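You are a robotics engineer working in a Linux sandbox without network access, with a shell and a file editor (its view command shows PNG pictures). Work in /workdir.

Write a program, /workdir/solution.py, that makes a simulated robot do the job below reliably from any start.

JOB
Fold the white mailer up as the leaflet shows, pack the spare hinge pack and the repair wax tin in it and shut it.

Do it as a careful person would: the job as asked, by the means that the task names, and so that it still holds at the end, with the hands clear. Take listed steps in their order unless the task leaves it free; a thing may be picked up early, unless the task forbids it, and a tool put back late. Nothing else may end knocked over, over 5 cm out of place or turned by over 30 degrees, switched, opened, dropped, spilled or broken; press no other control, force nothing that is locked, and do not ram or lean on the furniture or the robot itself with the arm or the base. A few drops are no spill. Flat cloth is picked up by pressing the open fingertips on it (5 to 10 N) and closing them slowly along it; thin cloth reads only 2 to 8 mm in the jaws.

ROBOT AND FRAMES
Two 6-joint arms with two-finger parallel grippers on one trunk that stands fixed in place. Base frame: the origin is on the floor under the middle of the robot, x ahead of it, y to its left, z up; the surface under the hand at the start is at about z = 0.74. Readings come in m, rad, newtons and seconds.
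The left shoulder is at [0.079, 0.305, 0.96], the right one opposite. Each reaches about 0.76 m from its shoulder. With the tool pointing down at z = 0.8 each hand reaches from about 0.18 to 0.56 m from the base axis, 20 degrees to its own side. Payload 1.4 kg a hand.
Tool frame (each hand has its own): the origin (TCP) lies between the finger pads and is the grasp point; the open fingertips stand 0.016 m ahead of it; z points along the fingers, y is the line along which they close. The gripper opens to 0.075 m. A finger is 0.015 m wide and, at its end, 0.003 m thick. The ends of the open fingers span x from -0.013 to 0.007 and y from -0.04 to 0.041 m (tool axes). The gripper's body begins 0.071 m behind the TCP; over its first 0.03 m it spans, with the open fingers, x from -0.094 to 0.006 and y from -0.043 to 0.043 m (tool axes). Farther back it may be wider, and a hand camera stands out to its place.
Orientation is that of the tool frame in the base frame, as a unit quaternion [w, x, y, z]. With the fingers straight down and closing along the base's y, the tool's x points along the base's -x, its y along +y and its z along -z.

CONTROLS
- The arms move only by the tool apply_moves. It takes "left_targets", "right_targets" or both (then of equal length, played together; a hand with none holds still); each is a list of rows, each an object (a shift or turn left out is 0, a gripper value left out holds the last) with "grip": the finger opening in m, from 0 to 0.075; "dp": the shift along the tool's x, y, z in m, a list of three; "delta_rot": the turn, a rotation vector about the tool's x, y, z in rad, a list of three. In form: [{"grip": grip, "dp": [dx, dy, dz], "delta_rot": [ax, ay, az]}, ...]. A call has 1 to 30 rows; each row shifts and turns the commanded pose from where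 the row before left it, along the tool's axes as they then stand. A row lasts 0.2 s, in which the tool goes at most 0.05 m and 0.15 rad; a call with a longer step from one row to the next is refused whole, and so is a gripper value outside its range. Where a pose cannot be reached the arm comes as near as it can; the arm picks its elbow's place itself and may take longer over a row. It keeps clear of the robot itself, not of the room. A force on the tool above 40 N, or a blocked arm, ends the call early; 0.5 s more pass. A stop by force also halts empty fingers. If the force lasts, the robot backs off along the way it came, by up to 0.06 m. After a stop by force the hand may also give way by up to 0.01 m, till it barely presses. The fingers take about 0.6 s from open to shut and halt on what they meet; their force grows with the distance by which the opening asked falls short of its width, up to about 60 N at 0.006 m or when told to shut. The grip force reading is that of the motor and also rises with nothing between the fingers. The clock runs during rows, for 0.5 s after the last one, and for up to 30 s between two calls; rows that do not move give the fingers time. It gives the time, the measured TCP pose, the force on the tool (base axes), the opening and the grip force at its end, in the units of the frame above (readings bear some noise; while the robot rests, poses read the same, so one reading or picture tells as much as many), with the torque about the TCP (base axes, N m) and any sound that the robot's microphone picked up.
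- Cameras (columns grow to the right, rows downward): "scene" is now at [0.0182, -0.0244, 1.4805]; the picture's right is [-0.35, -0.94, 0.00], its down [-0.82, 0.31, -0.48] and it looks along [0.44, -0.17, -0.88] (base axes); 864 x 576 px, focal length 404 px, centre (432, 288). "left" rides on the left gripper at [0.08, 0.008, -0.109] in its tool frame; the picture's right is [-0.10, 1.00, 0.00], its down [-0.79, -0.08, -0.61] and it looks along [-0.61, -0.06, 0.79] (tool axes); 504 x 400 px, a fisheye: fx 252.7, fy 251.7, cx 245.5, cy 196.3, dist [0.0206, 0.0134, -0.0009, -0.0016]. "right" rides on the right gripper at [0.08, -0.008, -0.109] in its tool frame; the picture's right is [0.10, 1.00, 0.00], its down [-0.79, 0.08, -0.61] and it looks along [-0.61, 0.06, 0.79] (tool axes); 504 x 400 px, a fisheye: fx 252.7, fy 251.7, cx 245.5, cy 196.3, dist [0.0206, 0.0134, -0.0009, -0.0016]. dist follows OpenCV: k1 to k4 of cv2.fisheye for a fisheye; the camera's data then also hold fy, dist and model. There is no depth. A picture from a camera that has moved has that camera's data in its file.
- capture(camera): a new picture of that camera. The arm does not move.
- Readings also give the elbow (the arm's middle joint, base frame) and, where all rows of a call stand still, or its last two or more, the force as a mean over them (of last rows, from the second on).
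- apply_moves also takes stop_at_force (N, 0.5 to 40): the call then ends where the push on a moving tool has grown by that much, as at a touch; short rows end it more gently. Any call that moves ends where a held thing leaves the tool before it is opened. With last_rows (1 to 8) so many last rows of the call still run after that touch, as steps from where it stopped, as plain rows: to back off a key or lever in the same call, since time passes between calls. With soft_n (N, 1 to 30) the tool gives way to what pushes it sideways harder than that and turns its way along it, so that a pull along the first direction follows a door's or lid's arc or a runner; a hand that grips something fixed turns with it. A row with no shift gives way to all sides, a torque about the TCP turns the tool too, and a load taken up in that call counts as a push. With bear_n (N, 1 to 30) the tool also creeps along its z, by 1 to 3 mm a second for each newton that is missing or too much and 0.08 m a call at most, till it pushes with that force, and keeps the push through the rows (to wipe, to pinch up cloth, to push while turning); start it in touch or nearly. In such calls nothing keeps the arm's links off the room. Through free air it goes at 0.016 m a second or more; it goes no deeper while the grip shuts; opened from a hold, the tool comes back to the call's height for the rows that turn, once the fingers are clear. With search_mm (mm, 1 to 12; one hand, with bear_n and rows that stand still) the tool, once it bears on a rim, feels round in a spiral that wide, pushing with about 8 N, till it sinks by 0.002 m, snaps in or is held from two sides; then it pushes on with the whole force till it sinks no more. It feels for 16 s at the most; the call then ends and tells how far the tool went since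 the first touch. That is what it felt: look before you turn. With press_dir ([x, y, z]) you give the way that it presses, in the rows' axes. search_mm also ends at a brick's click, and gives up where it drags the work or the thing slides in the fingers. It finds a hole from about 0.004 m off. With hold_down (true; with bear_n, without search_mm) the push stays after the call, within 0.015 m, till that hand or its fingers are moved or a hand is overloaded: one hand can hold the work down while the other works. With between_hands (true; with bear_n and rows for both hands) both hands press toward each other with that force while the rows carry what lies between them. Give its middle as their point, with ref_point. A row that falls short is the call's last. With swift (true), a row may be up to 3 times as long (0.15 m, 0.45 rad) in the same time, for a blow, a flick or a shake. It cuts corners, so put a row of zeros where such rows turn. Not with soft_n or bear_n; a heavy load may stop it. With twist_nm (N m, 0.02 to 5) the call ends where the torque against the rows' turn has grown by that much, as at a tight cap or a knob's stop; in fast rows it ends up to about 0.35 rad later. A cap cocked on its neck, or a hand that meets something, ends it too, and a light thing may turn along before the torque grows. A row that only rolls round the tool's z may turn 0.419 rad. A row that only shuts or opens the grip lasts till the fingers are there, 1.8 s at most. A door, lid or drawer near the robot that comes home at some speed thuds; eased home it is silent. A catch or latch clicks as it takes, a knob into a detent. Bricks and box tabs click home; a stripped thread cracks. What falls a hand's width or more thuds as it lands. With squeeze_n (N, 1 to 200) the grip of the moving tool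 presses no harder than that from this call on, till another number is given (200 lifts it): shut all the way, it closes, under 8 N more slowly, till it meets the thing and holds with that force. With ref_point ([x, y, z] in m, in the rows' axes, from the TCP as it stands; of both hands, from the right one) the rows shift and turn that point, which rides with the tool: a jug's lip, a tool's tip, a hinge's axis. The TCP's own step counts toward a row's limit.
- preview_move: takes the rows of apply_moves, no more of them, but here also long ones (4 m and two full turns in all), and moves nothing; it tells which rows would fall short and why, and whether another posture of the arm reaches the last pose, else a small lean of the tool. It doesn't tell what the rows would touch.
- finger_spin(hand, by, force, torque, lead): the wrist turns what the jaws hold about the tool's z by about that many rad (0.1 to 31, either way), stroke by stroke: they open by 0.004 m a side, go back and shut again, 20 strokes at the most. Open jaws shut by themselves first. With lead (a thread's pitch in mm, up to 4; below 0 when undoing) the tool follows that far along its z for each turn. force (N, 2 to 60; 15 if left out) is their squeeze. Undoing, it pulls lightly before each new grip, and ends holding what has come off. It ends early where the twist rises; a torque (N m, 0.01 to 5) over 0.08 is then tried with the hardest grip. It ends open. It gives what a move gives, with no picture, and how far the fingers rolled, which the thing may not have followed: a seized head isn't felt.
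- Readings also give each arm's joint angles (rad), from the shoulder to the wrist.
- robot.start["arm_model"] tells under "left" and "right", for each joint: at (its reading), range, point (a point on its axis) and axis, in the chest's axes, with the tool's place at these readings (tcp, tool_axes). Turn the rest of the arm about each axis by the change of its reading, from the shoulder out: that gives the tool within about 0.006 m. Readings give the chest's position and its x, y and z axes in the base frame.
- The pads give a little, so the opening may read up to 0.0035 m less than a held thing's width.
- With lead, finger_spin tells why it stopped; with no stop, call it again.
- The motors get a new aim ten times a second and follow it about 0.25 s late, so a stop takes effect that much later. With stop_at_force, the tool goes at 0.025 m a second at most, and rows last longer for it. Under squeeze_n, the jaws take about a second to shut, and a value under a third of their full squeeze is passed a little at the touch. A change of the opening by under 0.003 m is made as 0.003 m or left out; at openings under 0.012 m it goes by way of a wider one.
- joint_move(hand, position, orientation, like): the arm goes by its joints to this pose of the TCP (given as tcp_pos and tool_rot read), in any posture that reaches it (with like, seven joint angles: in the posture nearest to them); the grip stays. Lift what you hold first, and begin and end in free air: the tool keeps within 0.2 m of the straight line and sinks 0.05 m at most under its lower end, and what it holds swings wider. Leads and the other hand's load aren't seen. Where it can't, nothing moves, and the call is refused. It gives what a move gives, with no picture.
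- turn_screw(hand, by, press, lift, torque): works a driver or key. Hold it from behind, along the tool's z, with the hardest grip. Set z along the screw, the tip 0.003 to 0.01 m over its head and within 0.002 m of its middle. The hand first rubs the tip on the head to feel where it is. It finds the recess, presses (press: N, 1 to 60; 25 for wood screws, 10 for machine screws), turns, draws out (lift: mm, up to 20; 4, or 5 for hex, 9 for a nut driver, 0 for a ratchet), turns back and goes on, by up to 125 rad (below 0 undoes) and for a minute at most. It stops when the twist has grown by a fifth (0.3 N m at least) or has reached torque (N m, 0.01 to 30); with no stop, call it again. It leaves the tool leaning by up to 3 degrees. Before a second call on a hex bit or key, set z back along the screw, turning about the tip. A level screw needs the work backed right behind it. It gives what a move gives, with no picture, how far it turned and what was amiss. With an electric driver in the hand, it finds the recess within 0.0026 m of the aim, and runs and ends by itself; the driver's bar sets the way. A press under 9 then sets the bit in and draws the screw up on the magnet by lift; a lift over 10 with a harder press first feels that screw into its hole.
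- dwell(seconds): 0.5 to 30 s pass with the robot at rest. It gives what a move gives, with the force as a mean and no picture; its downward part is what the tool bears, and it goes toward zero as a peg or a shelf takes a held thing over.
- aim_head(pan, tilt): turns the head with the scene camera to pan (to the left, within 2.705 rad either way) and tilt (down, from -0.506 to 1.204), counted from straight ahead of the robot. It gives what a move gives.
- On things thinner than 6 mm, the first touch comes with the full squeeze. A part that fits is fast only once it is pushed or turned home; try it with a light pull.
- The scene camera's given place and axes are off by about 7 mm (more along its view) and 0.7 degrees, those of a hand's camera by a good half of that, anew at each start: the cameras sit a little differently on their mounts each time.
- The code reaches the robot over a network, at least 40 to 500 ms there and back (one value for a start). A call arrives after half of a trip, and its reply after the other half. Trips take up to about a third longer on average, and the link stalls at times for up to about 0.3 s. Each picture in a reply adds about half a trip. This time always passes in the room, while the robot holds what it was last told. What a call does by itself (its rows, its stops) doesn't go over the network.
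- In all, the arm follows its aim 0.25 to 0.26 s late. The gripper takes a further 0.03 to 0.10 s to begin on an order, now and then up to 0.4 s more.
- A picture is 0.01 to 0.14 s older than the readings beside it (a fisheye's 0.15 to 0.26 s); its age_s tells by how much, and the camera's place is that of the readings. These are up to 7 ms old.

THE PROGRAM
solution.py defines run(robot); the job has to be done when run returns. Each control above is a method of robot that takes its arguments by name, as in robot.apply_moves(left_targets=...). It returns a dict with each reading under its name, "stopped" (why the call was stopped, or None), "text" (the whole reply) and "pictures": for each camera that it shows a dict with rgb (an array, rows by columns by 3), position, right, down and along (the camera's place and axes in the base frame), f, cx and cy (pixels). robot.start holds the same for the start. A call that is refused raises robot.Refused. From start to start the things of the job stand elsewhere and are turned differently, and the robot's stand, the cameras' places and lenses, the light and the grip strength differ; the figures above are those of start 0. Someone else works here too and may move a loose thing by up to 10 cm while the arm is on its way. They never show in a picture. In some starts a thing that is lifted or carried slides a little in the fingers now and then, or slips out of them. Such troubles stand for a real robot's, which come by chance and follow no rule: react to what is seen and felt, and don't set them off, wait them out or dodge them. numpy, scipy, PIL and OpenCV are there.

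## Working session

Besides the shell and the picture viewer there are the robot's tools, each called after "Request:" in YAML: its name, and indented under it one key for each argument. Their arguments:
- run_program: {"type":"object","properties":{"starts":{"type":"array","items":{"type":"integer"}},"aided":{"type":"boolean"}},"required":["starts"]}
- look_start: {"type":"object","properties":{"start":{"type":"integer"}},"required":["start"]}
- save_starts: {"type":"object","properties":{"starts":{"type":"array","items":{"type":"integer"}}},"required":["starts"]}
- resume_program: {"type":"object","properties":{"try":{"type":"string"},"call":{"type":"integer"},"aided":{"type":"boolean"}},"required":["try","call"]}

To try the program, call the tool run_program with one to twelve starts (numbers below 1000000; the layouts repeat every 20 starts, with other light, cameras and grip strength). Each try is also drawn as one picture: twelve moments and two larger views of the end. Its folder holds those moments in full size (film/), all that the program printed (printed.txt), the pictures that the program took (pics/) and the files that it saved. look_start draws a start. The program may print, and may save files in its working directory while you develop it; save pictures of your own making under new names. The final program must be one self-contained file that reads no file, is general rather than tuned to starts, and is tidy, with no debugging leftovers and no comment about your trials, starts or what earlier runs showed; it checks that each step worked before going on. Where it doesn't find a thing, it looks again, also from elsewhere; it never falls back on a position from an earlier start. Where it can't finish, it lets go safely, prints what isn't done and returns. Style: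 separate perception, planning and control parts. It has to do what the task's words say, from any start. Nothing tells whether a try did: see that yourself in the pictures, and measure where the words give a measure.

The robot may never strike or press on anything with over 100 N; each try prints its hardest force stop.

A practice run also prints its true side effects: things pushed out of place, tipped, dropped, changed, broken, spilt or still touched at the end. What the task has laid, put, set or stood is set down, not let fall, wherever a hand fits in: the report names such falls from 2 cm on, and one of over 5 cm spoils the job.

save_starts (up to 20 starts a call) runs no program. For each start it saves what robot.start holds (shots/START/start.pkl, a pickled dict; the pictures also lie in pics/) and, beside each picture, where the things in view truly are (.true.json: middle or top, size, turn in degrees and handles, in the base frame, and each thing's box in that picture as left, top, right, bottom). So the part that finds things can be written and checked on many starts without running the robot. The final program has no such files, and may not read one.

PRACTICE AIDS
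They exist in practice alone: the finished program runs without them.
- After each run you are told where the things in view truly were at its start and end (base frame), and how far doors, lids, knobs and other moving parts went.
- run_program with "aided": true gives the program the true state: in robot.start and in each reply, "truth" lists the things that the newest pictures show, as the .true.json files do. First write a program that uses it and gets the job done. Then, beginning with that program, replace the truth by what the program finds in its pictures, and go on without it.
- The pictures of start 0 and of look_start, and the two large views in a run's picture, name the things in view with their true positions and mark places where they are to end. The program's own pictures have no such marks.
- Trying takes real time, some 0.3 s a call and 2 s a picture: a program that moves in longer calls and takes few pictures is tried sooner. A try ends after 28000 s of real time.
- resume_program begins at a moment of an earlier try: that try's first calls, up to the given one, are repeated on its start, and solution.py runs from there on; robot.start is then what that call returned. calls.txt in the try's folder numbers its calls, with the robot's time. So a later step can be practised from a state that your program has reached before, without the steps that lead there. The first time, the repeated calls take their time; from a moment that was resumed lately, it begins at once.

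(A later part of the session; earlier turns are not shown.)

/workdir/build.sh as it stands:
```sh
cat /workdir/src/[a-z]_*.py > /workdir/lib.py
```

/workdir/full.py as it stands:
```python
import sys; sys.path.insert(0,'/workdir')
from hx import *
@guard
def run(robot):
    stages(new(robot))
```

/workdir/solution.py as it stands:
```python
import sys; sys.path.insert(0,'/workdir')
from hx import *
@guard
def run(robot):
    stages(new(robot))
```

```bash
cd /workdir && cat src/a_geometry.py src/b_arm.py src/c_mailer.py src/e_control.py
```

```text
"""Fold a roll-end mailer from its flat blank, pack two things in it and shut it.

Parts: geometry, arm model, mailer model, perception, control, planning, job.
Lengths are in metres, except on the mailer itself, where they are in millimetres.
"""
import re
from dataclasses import dataclass, field, replace

import cv2
import numpy as np
from scipy.ndimage import gaussian_filter, map_coordinates

BENCH = 0.74
X, Y, UP = np.eye(3)
SIDES = {"right": 1, "left": -1}
OTHER = {"right": "left", "left": "right"}


class Trouble(Exception):
    """A step could not be done."""


# ------------------------------------------------------------------ geometry

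def unit(v):
    v = np.asarray(v, float)
    return v / np.linalg.norm(v, axis=-1, keepdims=True)


def turn(vector):
    """Rotation matrix of a rotation vector."""
    return cv2.Rodrigues(np.asarray(vector, float))[0]


def turn_vector(rotation):
    skew = (rotation - rotation.T)[[2, 0, 1], [1, 2, 0]] / 2
    if np.trace(rotation) > 2.99:
        return skew
    return cv2.Rodrigues(np.ascontiguousarray(rotation))[0].ravel()


def pose(rotation=np.eye(3), place=(0, 0, 0)):
    m = np.eye(4)
    m[:3, :3], m[:3, 3] = rotation, place
    return m


def inverse(m):
    return pose(m[:3, :3].T, -m[:3, :3].T @ m[:3, 3])


def carry(m, points):
    return np.asarray(points) @ m[:3, :3].T + m[:3, 3]


def nudge(six):
    """Pose from a shift and a rotation vector."""
    return pose(turn(six[3:6]), six[:3])


def difference(a, b):
    """The shift and rotation vector, in a's axes, that lead from a to b."""
    step = inverse(a) @ b
    return np.r_[step[:3, 3], turn_vector(step[:3, :3])]


def on_bench(x, y, yaw):
    return pose(turn([0, 0, yaw]), [x, y, BENCH])


def yaw_of(m):
    return np.arctan2(m[1, 0], m[0, 0])


def wrap(angle, period=2 * np.pi):
    return (angle + period / 2) % period - period / 2


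def axes(z, x):
    """Rotation whose z axis is z and whose x axis is as near to x as it can be."""
    z = unit(z)
    y = unit(np.cross(z, x))
    return np.column_stack([np.cross(y, z), y, z])


def from_quaternion(q):
    q = unit(q) * (1 if q[0] >= 0 else -1)
    return turn(q[1:] * 2 / np.sinc(np.arccos(min(q[0], 1)) / np.pi))


def to_quaternion(rotation):
    vector = turn_vector(rotation)
    angle = np.linalg.norm(vector)
    return np.r_[np.cos(angle / 2), vector * np.sinc(angle / 2 / np.pi) / 2]


def cos(degrees):
    return np.cos(np.radians(degrees))


def sin(degrees):
    return np.sin(np.radians(degrees))


def slopes(function, x, step=1e-5):
    """Value of a function and its derivatives, one per last index."""
    value = function(x)
    return value, np.stack([(function(x + step * e) - value) / step for e in np.eye(len(x))], -1)


# ----------------------------------------------------------------- arm model

TIP = np.array([-0.003, 0, 0.016])
JOINT_LOW = np.array([-2.58, -1.536, 0.37, -1.536, 0.035, -2.059])
JOINT_HIGH = np.array([3.0, 2.059, 3.054, 1.536, 3.107, 2.059])
BACKLASH = np.array([2.9, 1.5, 0, 1.6, 2.3, 2.6]) * 1e-3
SAG = np.array([0, 3.1, -2.0, 12.8, 21, -5]) * 1e-3
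FLIP = np.diag([-1.0, 1.0, -1.0])


class Arm:
    """Kinematics of one arm, with the errors between its readings and its true pose.

    errors holds six joint offsets, the shoulder's displacement and the hand camera's.
    """
    USUAL = np.r_[np.zeros(10), -0.012, np.zeros(7)]
    SPREAD = np.r_[0.008, 0.005, 0.008, 0.055, 0.03, 0.04,
                   0.018, 0.012, 0.005, 0.003, 0.005, 0.012,
                   0.003, 0.003, 0.007, 0.005, 0.005, 0.005]

    def __init__(self, name):
        self.sign = SIDES[name]
        self.shoulder = np.array([0.06, -0.3 * self.sign, 0.96])
        self.errors = self.USUAL.copy()

    def links(self, q):
        """Tool pose, and a point on each joint's axis with that axis."""
        s, quarter = self.sign, np.pi / 2
        upper = pose(turn([0, 0, s * q[0]]), self.shoulder) @ pose(turn([0, q[1], 0]), [0.02, 0, 0])
        fore = upper @ pose(turn([0, q[2] - quarter, 0]), [0, 0, 0.264])
        wrist = fore @ pose(turn([0, q[3] - quarter, 0]), [0.245, 0, 0.06])
        hand = wrist @ pose(turn([-s * (q[4] - quarter), 0, 0]), [0, 0, -0.074])
        tool = hand @ pose(turn([0, 0, -s * q[5]])) @ pose(FLIP, [-0.044, 0, -0.166])
        points = np.array([self.shoulder] + [m[:3, 3] for m in (upper, fore, wrist, hand, hand)])
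        pitch = upper[:3, 1]
        return tool, points, np.array([[0, 0, s], pitch, pitch, pitch, -s * wrist[:3, 0], -s * hand[:3, 2]])

    def tool(self, q):
        return self.links(q)[0]

    def joints(self, tool):
        """Joint angles for a tool pose; beyond the arm's length the elbow is straight."""
        s, rotation = self.sign, tool[:3, :3] @ FLIP
        hand = tool[:3, 3] + rotation @ [0.044, 0, 0.166] - self.shoulder
        heading = np.arctan2(hand[1], hand[0])
        m = turn([0, 0, -heading]) @ rotation
        pitch = np.arctan2(m[0, 2], m[2, 2])
        out, up = np.hypot(*hand[:2]) - 0.02 + 0.074 * np.sin(pitch), hand[2] + 0.074 * np.cos(pitch)
        upper, fore = 0.264, np.hypot(0.245, 0.06)
        cosine = (out ** 2 + up ** 2 - upper ** 2 - fore ** 2) / (2 * upper * fore)
        bend = np.arccos(np.clip(cosine, -1, 1))
        lift = np.arctan2(out, up) - np.arctan2(fore * np.sin(bend), upper + fore * np.cos(bend))
        elbow = bend + np.arctan2(0.06, 0.245)
        return np.array([s * heading, lift, elbow, pitch - lift - elbow + np.pi,
                         np.pi / 2 + s * np.arcsin(np.clip(m[1, 2], -1, 1)), -s * np.arctan2(m[1, 0], m[1, 1])])

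    def levers(self, q, at):
        """How the tool's point 'at' moves with each joint (6 x 3)."""
        tool, points, directions = self.links(q)
        return np.cross(directions, carry(tool, at) - points)

    def weight_torques(self, q):
        return -10 * self.levers(q, [-0.03, 0, -0.13])[:, 2]

    def shoulder_error(self, errors):
        return pose(place=self.shoulder) @ nudge(errors[6:12]) @ pose(place=-self.shoulder)

    def true_tool(self, q, ways=0, errors=None):
        """Where the tool truly is at readings q, which the joints came to in the given ways."""
        errors = self.errors if errors is None else errors
        return self.shoulder_error(errors) @ self.tool(q + errors[:6] - BACKLASH * ways + SAG * self.weight_torques(q))

    def readings_for(self, tool, margin=0.02):
        """The joint readings at which the tool is truly at this pose, or None if there are none."""
        q = self.joints(inverse(self.shoulder_error(self.errors)) @ tool)
        q = q - self.errors[:6] - SAG * self.weight_torques(q)
        return q if np.all((q > JOINT_LOW + margin) & (q < JOINT_HIGH - margin)) else None


# -------------------------------------------------------------- mailer model

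CARD = 3.0
BLANK_MIDDLE = np.array([0, 0.055, 0])


@dataclass
class Panel:
    """A panel of the flat blank: its crease lies 'crease' along the way 'out' from the base's middle.

    corners runs anticlockwise; cuts lists the free edges, with the card on their left.
    """
    parent: str
    out: tuple
    crease: float
    corners: list
    cuts: list

    def flipped(self, x, y, parent):
        def flip(points):
            return [(x * a, y * b) for a, b in points][::x * y]
        return Panel(parent, (x * self.out[0], y * self.out[1]), self.crease,
                     flip(self.corners), [flip(cut) for cut in self.cuts])


def blank_panels():
    def box(x0, y0, x1, y1):
        return [(x0, y0), (x1, y0), (x1, y1), (x0, y1)]

    slots = [cut for x in (-102.3, 102.3) for y in (-35, 35)
             for cut in ([(x - 2.2, y - 13), (x - 2.2, y + 13)], [(x + 2.2, y + 13), (x + 2.2, y - 13)])]
    tuck = [(92.6, 262), (92.6, 297), (87.7, 312.6), (73, 319.7), (-73, 319.7), (-87.7, 312.6), (-92.6, 297), (-92.6, 262)]
    wing = [(99, 134), (116, 140.6), (128, 150.7), (141, 167.3), (153.5, 189.3), (153.5, 235), (99, 254.4)]
    ear = [(107, 70.3), (165, 70.3), (168.1, 74), (168.1, 114), (143.5, 127.6), (107, 130.4)]
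    inner = [(180, -64.1), (244.3, -61.4), (244.3, 61.4), (180, 64.1)]
    panels = {
        "base": Panel("", (0, -1), -66.4, box(-108.3, -66.4, 108.3, 66.4), slots),
        "front": Panel("base", (0, -1), 66.4, box(-106, -132.4, 106, -66.4),
                       [[(-105, -132.4), (-12, -132.4)], [(12, -132.4), (105, -132.4)]]),
        "back": Panel("base", (0, 1), 66.4, box(-106, 66.4, 106, 131.4), []),
        "lid": Panel("back", (0, 1), 131.4, box(-98, 131.4, 98, 260.8), []),
        "tuck": Panel("lid", (0, 1), 260.8, tuck, [tuck]),
    }
    for side, s in SIDES.items():
        panels[side + "_wing"] = Panel("", (1, 0), 97, wing, [wing[1:]]).flipped(s, 1, "lid")
        for wall, w in (("front", -1), ("back", 1)):
            panels[f"{side}_{wall}_ear"] = Panel("", (1, 0), 104.8, ear, [ear[2:]]).flipped(s, w, wall)
        panels[side + "_outer"] = Panel("", (1, 0), 108.3, box(108.3, -68.4, 173.3, 68.4), []).flipped(s, 1, "base")
        panels[side + "_top"] = Panel("", (1, 0), 173.3, box(173.3, -64, 180, 64), []).flipped(s, 1, side + "_outer")
        cuts = [inner[:2] + [(244.3, -51)], [(244.3, -20), (244.3, 20)], [(244.3, 51)] + inner[2:]]
        panels[side + "_inner"] = Panel("", (1, 0), 180, inner, cuts).flipped(s, 1, side + "_top")
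    return panels


PANELS = blank_panels()


def panel_poses(folds):
    """What each panel's fold (degrees, by name) does to its flat coordinates (mm).

    The base's fold is how far it has rocked up about its back crease, as it does under a low lid's weight.
    """
    poses = {"": np.eye(4)}
    for name, panel in PANELS.items():
        x, y = panel.out
        rotation = turn(np.radians(folds.get(name, 0)) * np.array([y, -x, 0]))
        pivot = np.array([x * panel.crease, y * panel.crease, CARD / 2])
        poses[name] = poses[panel.parent] @ pose(rotation, pivot - rotation @ pivot)
    del poses[""]
    return poses


def cut_samples(panel, step=5):
    """Points along a panel's free edges, each with the way out of the card."""
    points, outward = [], []
    for cut in panel.cuts:
        for a, b in zip(np.array(cut[:-1], float), np.array(cut[1:], float)):
            count = max(1, int(np.linalg.norm(b - a) / step))
            along = unit(b - a)
            points += [[*(a + (b - a) * (i + 0.5) / count), CARD] for i in range(count)]
            outward += [[along[1], -along[0], 0]] * count
    return np.reshape(points, (-1, 3)), np.reshape(outward, (-1, 3))


def flat_edges():
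    """Points of the flat blank's outline (m), each with its two neighbours: along the edge and outside."""
    points, outward = (np.vstack(part) for part in zip(*map(cut_samples, PANELS.values())))
    return np.stack([points, points + np.cross([0, 0, 1], outward), points + outward]) / 1000


def within(corners, points, margin=0.0):
    """Whether flat points lie in an anticlockwise convex outline."""
    corners = np.array(corners, float)
    outward = unit(np.roll(corners, -1, 0) - corners)[:, ::-1] * [1, -1]
    return np.all(points[..., :2] @ outward.T < np.sum(corners * outward, axis=1) + margin, axis=-1)


def rim(name):
    """Points round a panel, the way out of the card at each, and whether the card is cut there."""
    panel = PANELS[name]
    borders = [panel.corners + panel.corners[:1]] + (panel.cuts if name == "base" else [])
    points, outward = cut_samples(replace(panel, cuts=borders), 4)
    joined = [other for key, other in PANELS.items() if key == panel.parent or other.parent == name]
    return points, outward, ~np.any([within(other.corners, points + outward, 1.5) for other in joined], axis=0)


def nearest_card(poses, eye, points):
    """How far along each ray from the eye through a point the first panel lies (1 at the point)."""
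    nearest = np.full(len(points), np.inf)
    for name, m in poses.items():
        start, rays = carry(inverse(m), eye), (points - eye) @ m[:3, :3]
        reach = (CARD / 2 - start[2]) / (rays[:, 2] + 1e-9)
        hit = within(PANELS[name].corners, start + reach[:, None] * rays)
        nearest = np.where(hit, np.minimum(nearest, reach), nearest)
    return nearest


OUTLINE = flat_edges()
RIMS = {name: rim(name) for name in PANELS}


# ------------------------------------------------------------------- control

STIFFNESS = np.array([80, 80, 80, 10, 10, 10.0])
DROOP = np.array([0, -5, -3, -1, 0, 0]) * 1e-3
FRICTION = np.array([5.3, 4.5, 11, 17.5, 19, 15]) * 1e-3
FRICTION_PER_LOAD = np.array([0, 6.0, 3.0, 5.0, 0, 0]) * 1e-3


@dataclass
class Aim:
    """Where the tool's point 'at' truly is to be, and with what force it is to push there.

    A free aim is reached by turning the joints evenly, any other one along a straight line.
    With 'effort' the hand pushes up to that much harder (N) where something holds it back.
    """
    point: np.ndarray
    rotation: np.ndarray
    at: np.ndarray = field(default_factory=TIP.copy)
    push: np.ndarray = field(default_factory=lambda: np.zeros(3))
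    grip: float = None
    free: bool = False
    effort: float = 0

    @property
    def tool(self):
        return pose(self.rotation, self.point - self.rotation @ self.at)

    def moved(self, shift, **changes):
        return replace(self, point=self.point + shift, **changes)


@dataclass
class Move:
    """A stretch of one hand's way, with what must be true at its end.

    pace is the longest step of one row; jaws is the range of the opening; slack is the greatest miss.
    """
    aims: list
    pace: float = 0.01
    wait: int = 1
    settle: bool = False
    squeeze: float = 200
    carrying: bool = False
    jaws: tuple = (-1, 1)
    slack: float = np.inf


class Hand:
    """Turns aims into commands for one soft arm, leading each joint by its friction and its load."""

    def __init__(self, name, reading):
        self.name, self.arm = name, Arm(name)
        self.read(reading)
        self.at, self.grip = TIP, self.width
        self.start_afresh()

    def start_afresh(self):
        """Take the measured pose as the commanded one, as the robot does after a stop."""
        self.command = self.arm.tool(self.q)
        self.goal, self.turning_point = self.q.copy(), self.q.copy()
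        self.ways, self.trim, self.load, self.push = np.zeros(6), np.zeros(6), np.zeros(6), np.zeros(3)

    def read(self, reading):
        self.q = self.arm.joints(pose(from_quaternion(reading[self.name + "_tool_rot"]), reading[self.name + "_tcp_pos"]))
        self.width, self.joint_angles = reading[self.name + "_width"], list(reading[self.name + "_joint angles"])

    def tool(self):
        return self.arm.true_tool(self.q, self.ways)

    def tip(self):
        return carry(self.tool(), self.at)

    def miss(self):
        """How far the working point is from where it was sent."""
        return self.tip() - carry(self.arm.true_tool(self.goal), self.at)

    def readings_for(self, aim):
        """Joint readings for an aim; the tool leans a little where the wrist is at its limit."""
        across = unit(np.cross(aim.point - self.arm.shoulder, UP)) * np.sign(self.arm.joints(aim.tool)[3])
        for lean in np.arange(0, 0.25, 0.01):
            q = self.arm.readings_for(replace(aim, rotation=turn(across * lean) @ aim.rotation).tool, 0.04)
            if q is not None:
                return q
        raise Trouble(f"the {self.name} hand can't reach {np.round(aim.point, 3)}")

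    def rows_needed(self, aim, pace):
        way = np.linalg.norm(aim.point - carry(self.arm.true_tool(self.goal), aim.at))
        swing = np.abs(self.readings_for(aim) - self.goal).max()
        squeeze = 0 if aim.grip is None else abs(aim.grip - self.grip)
        press = np.linalg.norm(aim.push - self.push)
        return int(np.ceil(max(way / pace, swing / min(0.12, 6 * pace), squeeze / (2 * pace), press / 4, 0.5)))

    def friction(self, q):
        return FRICTION + BACKLASH + FRICTION_PER_LOAD * np.abs(self.arm.weight_torques(q))

    def lead(self, q):
        """The command that brings the joints to readings q."""
        moved = np.abs(q - self.turning_point) > 0.0015
        self.ways = np.where(moved, np.sign(q - self.turning_point), self.ways)
        self.turning_point = np.where(moved, q, self.turning_point)
        pushing = self.load + self.arm.levers(q, self.at) @ self.push / STIFFNESS
        ahead = q + DROOP + self.trim + self.friction(q) * self.ways + pushing
        return self.arm.tool(np.clip(ahead, JOINT_LOW + 0.005, JOINT_HIGH - 0.005))

    def commands(self, aim, count):
        """(commanded pose, grip) for each of count steps to the aim."""
        first, last = self.goal, self.readings_for(aim)
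        start = self.arm.true_tool(first)
        origin, spin = carry(start, aim.at), turn_vector(start[:3, :3].T @ aim.rotation)
        push, load, grip, steps = self.push, self.load, self.grip, []
        self.at = aim.at
        for u in np.arange(1, count + 1) / count:
            if aim.free:
                q = first + (last - first) * u
                self.trim = self.trim * (1 - u)
            else:
                between = replace(aim, point=origin + (aim.point - origin) * u, rotation=start[:3, :3] @ turn(spin * u))
                q = self.readings_for(between)
            self.push = push + (aim.push - push) * u
            self.load = load if aim.effort else load * (1 - u)
            self.grip = grip if aim.grip is None else grip + (aim.grip - grip) * u
            steps.append((self.lead(q), self.grip))
        self.goal = last
        return steps

    def take_up_load(self, before, limit):
        """From how the joints came from 'before' toward their goal, add the load that they met, up to limit (N)."""
        went = np.where(np.abs(self.q - before) > 0.002, np.sign(self.q - before), 0)
        short = self.goal + BACKLASH * self.ways - self.q
        sliding = short + self.friction(self.q) * (self.ways - went)
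        self.load = self.load + np.where(went != 0, sliding, np.where(np.sign(short) == self.ways, short, 0))
        levers = self.arm.levers(self.goal, self.at)
        force = np.linalg.solve(levers.T @ (levers / STIFFNESS[:, None]), levers.T @ self.load)
        self.load = self.load * min(1, limit / (np.linalg.norm(force) + 1e-9))
        self.ways, self.turning_point = np.where(went != 0, went, self.ways), self.q.copy()

    def correction(self):
        """A command that takes out what the joints still miss."""
        short = self.goal + BACKLASH * self.ways - self.q
        wrong = np.abs(short) > 0.002
        self.trim = self.trim + np.where(wrong & (np.sign(short) == self.ways), short, 0)
        self.ways = np.where(wrong, np.sign(short), self.ways)
        self.turning_point = self.goal.copy()
        return self.lead(self.goal), self.grip


class Body:
    """Both hands and the head."""

    def __init__(self, robot):
        self.robot = robot
        self.hands = {name: Hand(name, robot.start) for name in SIDES}
        self.clicks = 0

    def call(self, control, **arguments):
        try:
            reply = getattr(self.robot, control)(**arguments)
        except self.robot.Refused as refusal:
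            raise Trouble(f"{control} was refused: {refusal}") from refusal
        if "left_tcp_pos" in reply:
            for hand in self.hands.values():
                hand.read(reply)
            self.clicks += sum(line.count("click") for line in re.findall(r"heard.*", reply["text"]))
        return reply

    def picture(self, camera):
        return Picture(self.call("capture", camera=camera)["pictures"][camera])

    def move(self, paths, pace=0.02, wait=0, **options):
        """Take each hand named in paths through its aims; pace is the longest step of one row."""
        paths = {name: path if isinstance(path, list) else [path] for name, path in paths.items()}
        steps = {name: [] for name in paths}
        for i in range(max(map(len, paths.values()))):
            aims = {name: path[min(i, len(path) - 1)] for name, path in paths.items()}
            count = max(self.hands[name].rows_needed(aim, pace) for name, aim in aims.items())
            for name, aim in aims.items():
                steps[name] += self.hands[name].commands(aim, count)
        self.send({name: s + s[-1:] * wait for name, s in steps.items()}, **options)

    def play(self, name, moves):
        hand = self.hands[name]
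        for move in moves:
            if move.aims[0].effort:
                for aim in move.aims:
                    self.labour(name, aim)
            else:
                self.move({name: move.aims}, move.pace, move.wait, carrying=move.carrying, squeeze_n=move.squeeze)
            if move.settle:
                self.settle(name)
            if not move.jaws[0] <= hand.width <= move.jaws[1]:
                raise Trouble(f"the {name} hand's jaws stand at {hand.width * 1000:.1f} mm")
            if np.linalg.norm(hand.miss()) > move.slack:
                raise Trouble(f"the {name} hand is held back by {np.linalg.norm(hand.miss()) * 1000:.0f} mm")

    def labour(self, name, aim):
        """Take a hand to its aim against a load that isn't known."""
        hand = self.hands[name]
        for _ in range(3):
            before = hand.q
            self.move({name: aim}, pace=0.008, wait=1)
            hand.take_up_load(before, aim.effort)
            if np.linalg.norm(hand.miss()) < 0.004:
                break

    def settle(self, name):
        """Bring a hand that hangs in free air exactly to its aim."""
        hand = self.hands[name]
        for _ in range(3):
            if np.linalg.norm(hand.miss()) > 0.002:
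                self.send({name: [hand.correction()] * 2})

    def anchor(self, name):
        """Rows are relative, so give a hand in free air its commanded pose outright."""
        hand = self.hands[name]
        self.call("joint_move", hand=name, position=hand.command[:3, 3].tolist(),
                  orientation=to_quaternion(hand.command[:3, :3]).tolist(), like=hand.joint_angles)

    def rows(self, steps):
        """Cut the way through the commanded poses into rows that the robot takes."""
        rows, now = [], {name: self.hands[name].command for name in steps}
        for together in zip(*steps.values()):
            ways = {name: difference(now[name], tool) for name, (tool, _) in zip(steps, together)}
            parts = 1 + int(max(max(np.linalg.norm(w[:3]) / 0.048, np.linalg.norm(w[3:]) / 0.145) for w in ways.values()))
            rows += [{name: (now[name] @ nudge(ways[name] * (k + 1) / parts), grip)
                      for name, (_, grip) in zip(steps, together)} for k in range(parts)]
            now = {name: rows[-1][name][0] for name in steps}
        return rows

    def send(self, steps, carrying=False, **options):
        """Play the commanded poses. Card that slides out of the jaws doesn't end the move, unless it is carried."""
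        rows = self.rows(steps)
        while rows:
            targets = {name + "_targets": [] for name in steps}
            for row in rows[:30]:
                for name, (tool, grip) in row.items():
                    step = difference(self.hands[name].command, tool)
                    self.hands[name].command = tool
                    targets[name + "_targets"].append({"dp": step[:3].tolist(), "delta_rot": step[3:].tolist(),
                                                       "grip": float(np.clip(grip, 0, 0.075))})
            reply = self.call("apply_moves", **targets, **options)
            slipped = re.search(r"row (\d+).*left the tool", reply["stopped"] or "")
            if slipped and not carrying:
                for name in steps:
                    self.hands[name].command = self.hands[name].arm.tool(self.hands[name].q)
                rows = self.rows({name: [row[name] for row in rows[int(slipped[1]) - 1:]] for name in steps})
            elif reply["stopped"] or "out of reach" in reply["text"]:
                for name in steps:
                    self.hands[name].start_afresh()
                raise Trouble(f"a move was cut short: {reply['stopped'] or 'out of reach'}")
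            else:
                rows = rows[30:]
```

```bash
cd /workdir && cat src/d_perception.py src/d_watch.py
```

```text
# ---------------------------------------------------------------- perception

class Picture:
    """A camera's picture with its lens; 'place' is the camera's pose."""

    def __init__(self, shot):
        self.rgb = np.asarray(shot["rgb"])
        self.place = pose(axes(shot["along"], shot["right"]), shot["position"])
        self.focal = np.array([shot["f"], shot.get("fy", shot["f"])])
        self.centre = np.array([shot["cx"], shot["cy"]])
        self.fisheye = shot["dist"] if shot.get("model") == "fisheye" else None
        # White card stands out best from wood and from its own brown cut edges in blue.
        self.blue = gaussian_filter(self.rgb[..., 2].astype(float), 0.7) + 25

    def pixels(self, points, place=None):
        p = carry(inverse(self.place if place is None else place), points)
        if self.fisheye is None:
            return self.centre + self.focal * p[..., :2] / np.maximum(p[..., 2:], 1e-3)
        radius = np.linalg.norm(p[..., :2], axis=-1, keepdims=True) + 1e-12
        angle = np.arctan2(radius, p[..., 2:])
        bent = angle * np.polyval([*self.fisheye[::-1], 1], np.minimum(angle, 1.6) ** 2)
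        return self.centre + self.focal * p[..., :2] * bent / radius

    def shows(self, pixels):
        inside = np.all((pixels > 4) & (pixels < np.array(self.blue.shape[::-1]) - 5), axis=-1)
        return inside if self.fisheye is None else inside & (np.linalg.norm(pixels - self.centre, axis=-1) < 265)

    def sample(self, pixels):
        return map_coordinates(self.blue, [pixels[..., 1], pixels[..., 0]], order=1, mode="nearest")

    def tint(self):
        """The light's colour, judged from the bright, nearly grey parts of the picture."""
        rgb = self.rgb[::3, ::3].reshape(-1, 3).astype(float) + 1
        grey = rgb[(rgb.min(axis=1) > 0.72 * rgb.max(axis=1)) & (rgb.max(axis=1) < 250) & (rgb.min(axis=1) > 70)]
        return np.median(grey / grey.mean(axis=1, keepdims=True), axis=0) if len(grey) > 200 else np.ones(3)

    def from_above(self, xs, ys, height):
        """The picture as it would lie on a level plane; rows follow xs and columns ys."""
        x, y = np.meshgrid(xs, ys, indexing="ij")
        pixels = self.pixels(np.stack([x, y, np.full_like(x, height)], -1)).astype(np.float32)
        return cv2.remap(cv2.GaussianBlur(self.rgb, (0, 0), 0.6), pixels, None, cv2.INTER_LINEAR)


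def edge_normals(pixels):
    """Outward unit normals of projected edges, and how many pixels a millimetre along them takes."""
    along = pixels[1] - pixels[0]
    normals = unit(along[:, ::-1] * [1, -1] + 1e-12)
    normals *= np.where(np.sum(normals * (pixels[2] - pixels[0]), axis=1) < 0, -1, 1)[:, None]
    return normals, np.linalg.norm(along, axis=1)


def nearest_steps(picture, pixels, normals, width):
    """How far along each normal the picture steps from bright to dark, and how surely."""
    offsets = np.arange(-3 * width - 2, 3 * width + 2.1, 0.5)
    level = picture.sample(pixels[:, None] + offsets[:, None] * normals[:, None])
    inner, outer, offsets = level[:, :-4], level[:, 4:], offsets[2:-2]
    step = np.clip(np.log(inner / outer) - 0.08, 0, 0.5) * (inner - outer) / np.percentile(picture.blue[::4, ::4], 90)
    weight = np.abs(step) ** 1.5 * np.exp(-0.5 * (offsets / width) ** 2)
    total = weight.sum(axis=1)
    return weight @ offsets / (total + 1e-9), total / (total + 0.02) * picture.shows(pixels)


@dataclass
class Fit:
    values: np.ndarray
    information: np.ndarray
    matched: np.ndarray


def fit_edges(picture, project, spread, widths):
    """Find the values, near zero, for which project(values) lays a model's edges on the picture's."""
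    values, prior = np.zeros(len(spread)), np.diag(np.asarray(spread, float) ** -2)
    for width in widths:
        pixels, moves = slopes(project, values)
        normals, scale = edge_normals(pixels)
        found, trust = nearest_steps(picture, pixels[0], normals, width)
        rows = np.einsum("ni,nij->nj", normals, moves[0])
        left = found
        for _ in range(4):
            weight = trust * np.minimum(1, scale / 0.8) / (1 + (left / (0.7 * width)) ** 2) / width ** 2
            information = rows.T @ (weight[:, None] * rows) + prior
            change = np.linalg.solve(information, rows.T @ (weight * found) - prior @ values)
            left = found - rows @ change
        values = values + change
    return Fit(values, information, (trust > 0.3) & (np.abs(left) < 1))


def search_blank(picture):
    """Rough pose of the flat blank: the place and turn at which its outline meets the most edges."""
    cell, half = 0.004, 72
    xs, ys = np.arange(-0.15, 0.95, cell), np.arange(-0.75, 0.75, cell)
    level = np.log(picture.from_above(xs, ys, BENCH)[..., 2].astype(np.float32) + 25)
    gradient = np.dstack(np.gradient(gaussian_filter(level, 1.0)))
    gradient /= np.linalg.norm(gradient, axis=2, keepdims=True) + 0.03
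    gradient = cv2.GaussianBlur(gradient, (0, 0), 1.0)
    best = (-np.inf, None)
    for yaw in np.radians(np.arange(0, 360, 2.5)):
        points = (OUTLINE - BLANK_MIDDLE) @ turn([0, 0, yaw]).T
        rows, columns = np.round(points[0, :, :2] / cell + half).astype(int).T
        template = np.zeros((2 * half + 1, 2 * half + 1, 2), np.float32)
        np.add.at(template, (rows, columns), unit(points[0] - points[2])[:, :2])
        _, score, _, (column, row) = cv2.minMaxLoc(cv2.matchTemplate(gradient, template, cv2.TM_CCORR))
        if score > best[0]:
            best = (score, on_bench(xs[row + half], ys[column + half], yaw) @ pose(place=-BLANK_MIDDLE))
    return best[1]


def camera_over_blank(picture, guess, widths):
    """A camera's pose in the flat blank's frame, with the fit that gave it."""
    fit = fit_edges(picture, lambda v: picture.pixels(OUTLINE, guess @ nudge(v)), [0.015] * 3 + [0.08] * 3, widths)
    return guess @ nudge(fit.values), fit


def locate_blank(picture):
    """The flat blank's pose on the bench and the head camera's true pose, or None if it isn't seen."""
    rough = search_blank(picture)
    camera, fit = camera_over_blank(picture, inverse(rough) @ picture.place, (5, 3.5, 2.5, 1.5, 1, 1))
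    if fit.matched.mean() < 0.5:
        return None
    middle = carry(picture.place @ inverse(camera), BLANK_MIDDLE)
    yaw = yaw_of(picture.place @ inverse(camera))
    blank = on_bench(*middle[:2], yaw) @ pose(place=-BLANK_MIDDLE)
    return blank, blank @ camera


@dataclass
class HandView:
    """A hand camera's picture of the flat blank, with the arm's state."""
    picture: Picture
    q: np.ndarray
    ways: np.ndarray


def calibrate_arm(arm, views, blank):
    """Set the arm's errors so that they explain where its camera truly was. Returns the views used."""
    def camera(view, errors):
        mount = inverse(arm.tool(view.q)) @ view.picture.place @ nudge(errors[12:])
        return inverse(blank) @ arm.true_tool(view.q, view.ways, errors) @ mount

    floor = np.diag([5e-4] * 3 + [1.2e-3] * 3) ** 2
    prior = np.diag(Arm.SPREAD ** -2)
    for widths in ((14, 10, 7, 5, 3.5, 2.5, 1.5, 1), (4, 2.5, 1.5, 1, 1)):
        seen = [(view, *camera_over_blank(view.picture, camera(view, arm.errors), widths)) for view in views]
        seen = [(view, found, np.linalg.inv(0.1 * np.linalg.inv(fit.information) + floor))
                for view, found, fit in seen if fit.matched.sum() > 50]
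        agreeing = 0
        for tolerance in (3000, 300, 60, 30):
            system, pull, agreeing = prior, prior @ (Arm.USUAL - arm.errors), 0
            for view, found, weight in seen:
                off, rows = slopes(lambda e: difference(found, camera(view, e)), arm.errors)
                cost = off @ weight @ off
                agreeing += cost < 60
                weight = weight / (1 + cost / tolerance)
                system, pull = system + rows.T @ weight @ rows, pull - rows.T @ weight @ off
            arm.errors = arm.errors + np.linalg.solve(system, pull)
    return agreeing


@dataclass
class Thing:
    """A thing to be packed: its size (m), its colour's channel and how much that stands out."""
    name: str
    hand: str
    size: tuple
    channel: int
    contrast: float


PACK = Thing("spare hinge pack", "left", (0.100, 0.052, 0.021), 2, 0.15)
TIN = Thing("repair wax tin", "right", (0.052, 0.052, 0.019), 0, 0.42)


def find_thing(picture, thing, floor=BENCH, near=None):
    """Pose of the middle of the thing's underside, x along its length, or None if it isn't wholly seen."""
    cell = 0.001
    low, high = ((0.12, -0.75), (0.85, 0.75)) if near is None else (near[:2] - 0.16, near[:2] + 0.16)
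    xs, ys = (np.arange(a, b, cell) for a, b in zip(low, high))
    colour = picture.from_above(xs, ys, floor + thing.size[2] / 2).astype(np.float32)
    level = np.log(colour / picture.tint() + 12)
    excess = level[..., thing.channel] - np.delete(level, thing.channel, axis=2).max(axis=2)
    mask = cv2.morphologyEx((excess > thing.contrast).astype(np.uint8), cv2.MORPH_OPEN, np.ones((3, 3)))
    # A label may cut the colour into pieces.
    count, blobs = cv2.connectedComponents(cv2.dilate(mask, np.ones((25, 25))))
    best = (0.05 * thing.contrast * np.prod(thing.size[:2]) / cell ** 2, None)
    for blob in range(1, count):
        inside = (blobs == blob) & (mask > 0)
        strength = np.clip(excess[inside] - 1.3 * thing.contrast, 0, None).sum()
        (column, row), (a, b), angle = cv2.minAreaRect(cv2.findNonZero(inside.astype(np.uint8)))
        spare = np.array([max(a, b), min(a, b)]) * cell - thing.size[:2]
        if strength > best[0] and np.all((spare > -0.008) & (spare < 0.035)):
            yaw = np.radians(90 - angle if a > b else -angle)
            best = strength, pose(turn([0, 0, yaw]), [xs[0] + row * cell, ys[0] + column * cell, floor])
    return best[1]


def whiteness(picture):
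    """+1 where the picture has the hue of the card and -1 where it has that of the bench."""
    def hue(rgb):
        return np.log((rgb[..., 2] + 8.0) / (rgb[..., 0] + 8.0))

    around = picture.from_above(np.arange(0.26, 0.66, 0.004), np.arange(-0.33, 0.33, 0.004), BENCH)
    bench, card = np.percentile(hue(around), [20, 92])
    return np.clip(3 * (gaussian_filter(hue(picture.rgb), 0.6) - (card + bench) / 2) / (card - bench), -1, 1)


def silhouette(picture, place, folds, scale=1):
    """The mailer's mask in the picture, enlarged by scale, and the part of the picture that it covers."""
    poses = panel_poses(folds)
    faces = [carry(poses[name], [(*corner, CARD / 2) for corner in panel.corners]) for name, panel in PANELS.items()]
    pixels = (picture.pixels(carry(place, np.vstack(faces) / 1000)) + 0.5) * scale - 0.5
    size = np.array(picture.blue.shape[::-1]) * scale
    low, high = (np.clip(corner, 0, size - 1).astype(int) for corner in (pixels.min(axis=0), pixels.max(axis=0) + 2))
    mask = np.zeros((high - low + 1)[::-1], np.uint8)
    for face in np.split(pixels - low, np.cumsum([len(face) for face in faces[:-1]])):
        cv2.fillConvexPoly(mask, np.round(face * 16).astype(np.int32), 1, shift=4)
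    return mask, np.s_[low[1]:high[1] + 1, low[0]:high[0] + 1]


def seen_edges(picture, place, folds):
    """Where white card is seen to end: by panel, points (flat mm) with their neighbours along and beside the edge.

    Also tells, for all of them in turn, whether the card's dark cut face shows there.
    """
    poses, eye = panel_poses(folds), carry(inverse(place), picture.place[:3, 3]) * 1000
    edges, tests = [], []
    for name, (points, outward, cut) in RIMS.items():
        view = unit(carry(inverse(poses[name]), eye) - points)
        points, along = points * [1, 1, view[0, 2] > 0], np.cross(UP, outward)
        beside = unit(np.cross(along, view)) * np.sign(view[0, 2])
        edges.append(np.stack([points, points + along, points + beside]))
        tests.append((carry(poses[name], points - outward + view), carry(poses[name], points + 5 * beside),
                      cut & (np.sum(view * outward, axis=1) > 0.35)))
    inside, outside, dark = map(np.concatenate, zip(*tests))
    hits = nearest_card(poses, eye, np.vstack([inside, outside])).reshape(2, -1)
    shown = (hits[0] > 1) & (dark | np.isinf(hits[1]))
    parts = np.split(shown, np.cumsum([edge.shape[1] for edge in edges]))
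    return {name: edge[:, keep] for name, edge, keep in zip(RIMS, edges, parts)}, dark[shown]


def edge_pixels(picture, place, folds, edges):
    poses = panel_poses(folds)
    return picture.pixels(carry(place, np.concatenate([carry(poses[n], flat) for n, flat in edges.items()], axis=1) / 1000))


def fit_mailer(picture, place, folds, names, widths):
    """The pose and the named folds, from near ones, that lay the mailer's edges on the picture's."""
    def state(v):
        return place @ nudge([v[0], v[1], 0, 0, 0, v[2]]), {**folds, **{n: folds[n] + a for n, a in zip(names, v[3:])}}

    edges, _ = seen_edges(picture, place, folds)
    fit = fit_edges(picture, lambda v: edge_pixels(picture, *state(v), edges), [0.01, 0.01, 0.06] + [5] * len(names), widths)
    return *state(fit.values), fit.matched.mean()


class Watch:
    """Follows the mailer through its folds in the head camera's pictures."""

    def __init__(self, picture, blank):
        self.blind = (whiteness(picture) > -0.3).astype(np.uint8)
        mask, part = silhouette(picture, blank, {})
        self.blind[part] &= 1 - cv2.dilate(mask, np.ones((7, 7)))

    def scores(self, picture):
        """Two measures of how well a state suits the picture: by the silhouette, and by the cut edges."""
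        white = cv2.resize((whiteness(picture) * (1 - self.blind)).astype(np.float32), None, fx=3, fy=3)
        ridge = 1 - picture.blue / cv2.morphologyEx(picture.blue, cv2.MORPH_CLOSE, np.ones((5, 5)))
        ridge = np.clip(cv2.dilate(gaussian_filter(ridge, 0.6), np.ones((2, 2))) / RIDGE, 0, 1)

        def covered(place, folds):
            mask, part = silhouette(picture, place, folds, 3)
            return np.sum(white[part] * mask) / 9

        def lined(place, folds):
            edges, dark = seen_edges(picture, place, folds)
            pixels = edge_pixels(picture, place, folds, edges)[:, dark]
            normals, scale = edge_normals(pixels)
            found = map_coordinates(ridge, (pixels[0] + 0.7 * normals + 0.5).T[::-1], order=1)
            return WEIGHT * 4 * scale @ (found - BIAS)

        return covered, lined

    def observe(self, picture, place, guesses, loose, free):
        """The mailer's pose and folds, and the share of its edges that were found.

        guesses are folds that it may have now, loose gives the ranges of those in doubt, and free names all that can move.
        """
        covered, lined = self.scores(picture)

        def score(state):
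            return covered(*state) + lined(*state)

        def slide(place, folds):
            ways = [sign * way for way in np.diag([1, 1, 0, 0, 0, 6])[[0, 1, 5]] for sign in (1, -1)]
            best, step = covered(place, folds), 0.016
            while step > 0.0009:
                near = [place @ nudge(way * step) for way in ways]
                values = [covered(moved, folds) for moved in near]
                if max(values) > best:
                    best, place = max(values), near[np.argmax(values)]
                else:
                    step /= 2
            return place, folds

        def scan(place, folds):
            for name, (low, high) in loose.items():
                place, folds = max(((place, {**folds, name: a}) for a in np.arange(low, high + 1, 3.0)), key=score)
            return place, folds

        state = max((slide(place, folds) for folds in (*guesses, scan(place, guesses[0])[1])), key=score)
        for _ in range(2):
            *state, matched = fit_mailer(picture, *scan(*slide(*state)), free, (2, 1.5, 1, 1))
        return *state, matched


RIDGE, WEIGHT, BIAS = 0.2, 3, 0.4
```

```bash
cd /workdir && sh build.sh && cp full.py solution.py && python -c "import lib"
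```

```text
(no output)
```

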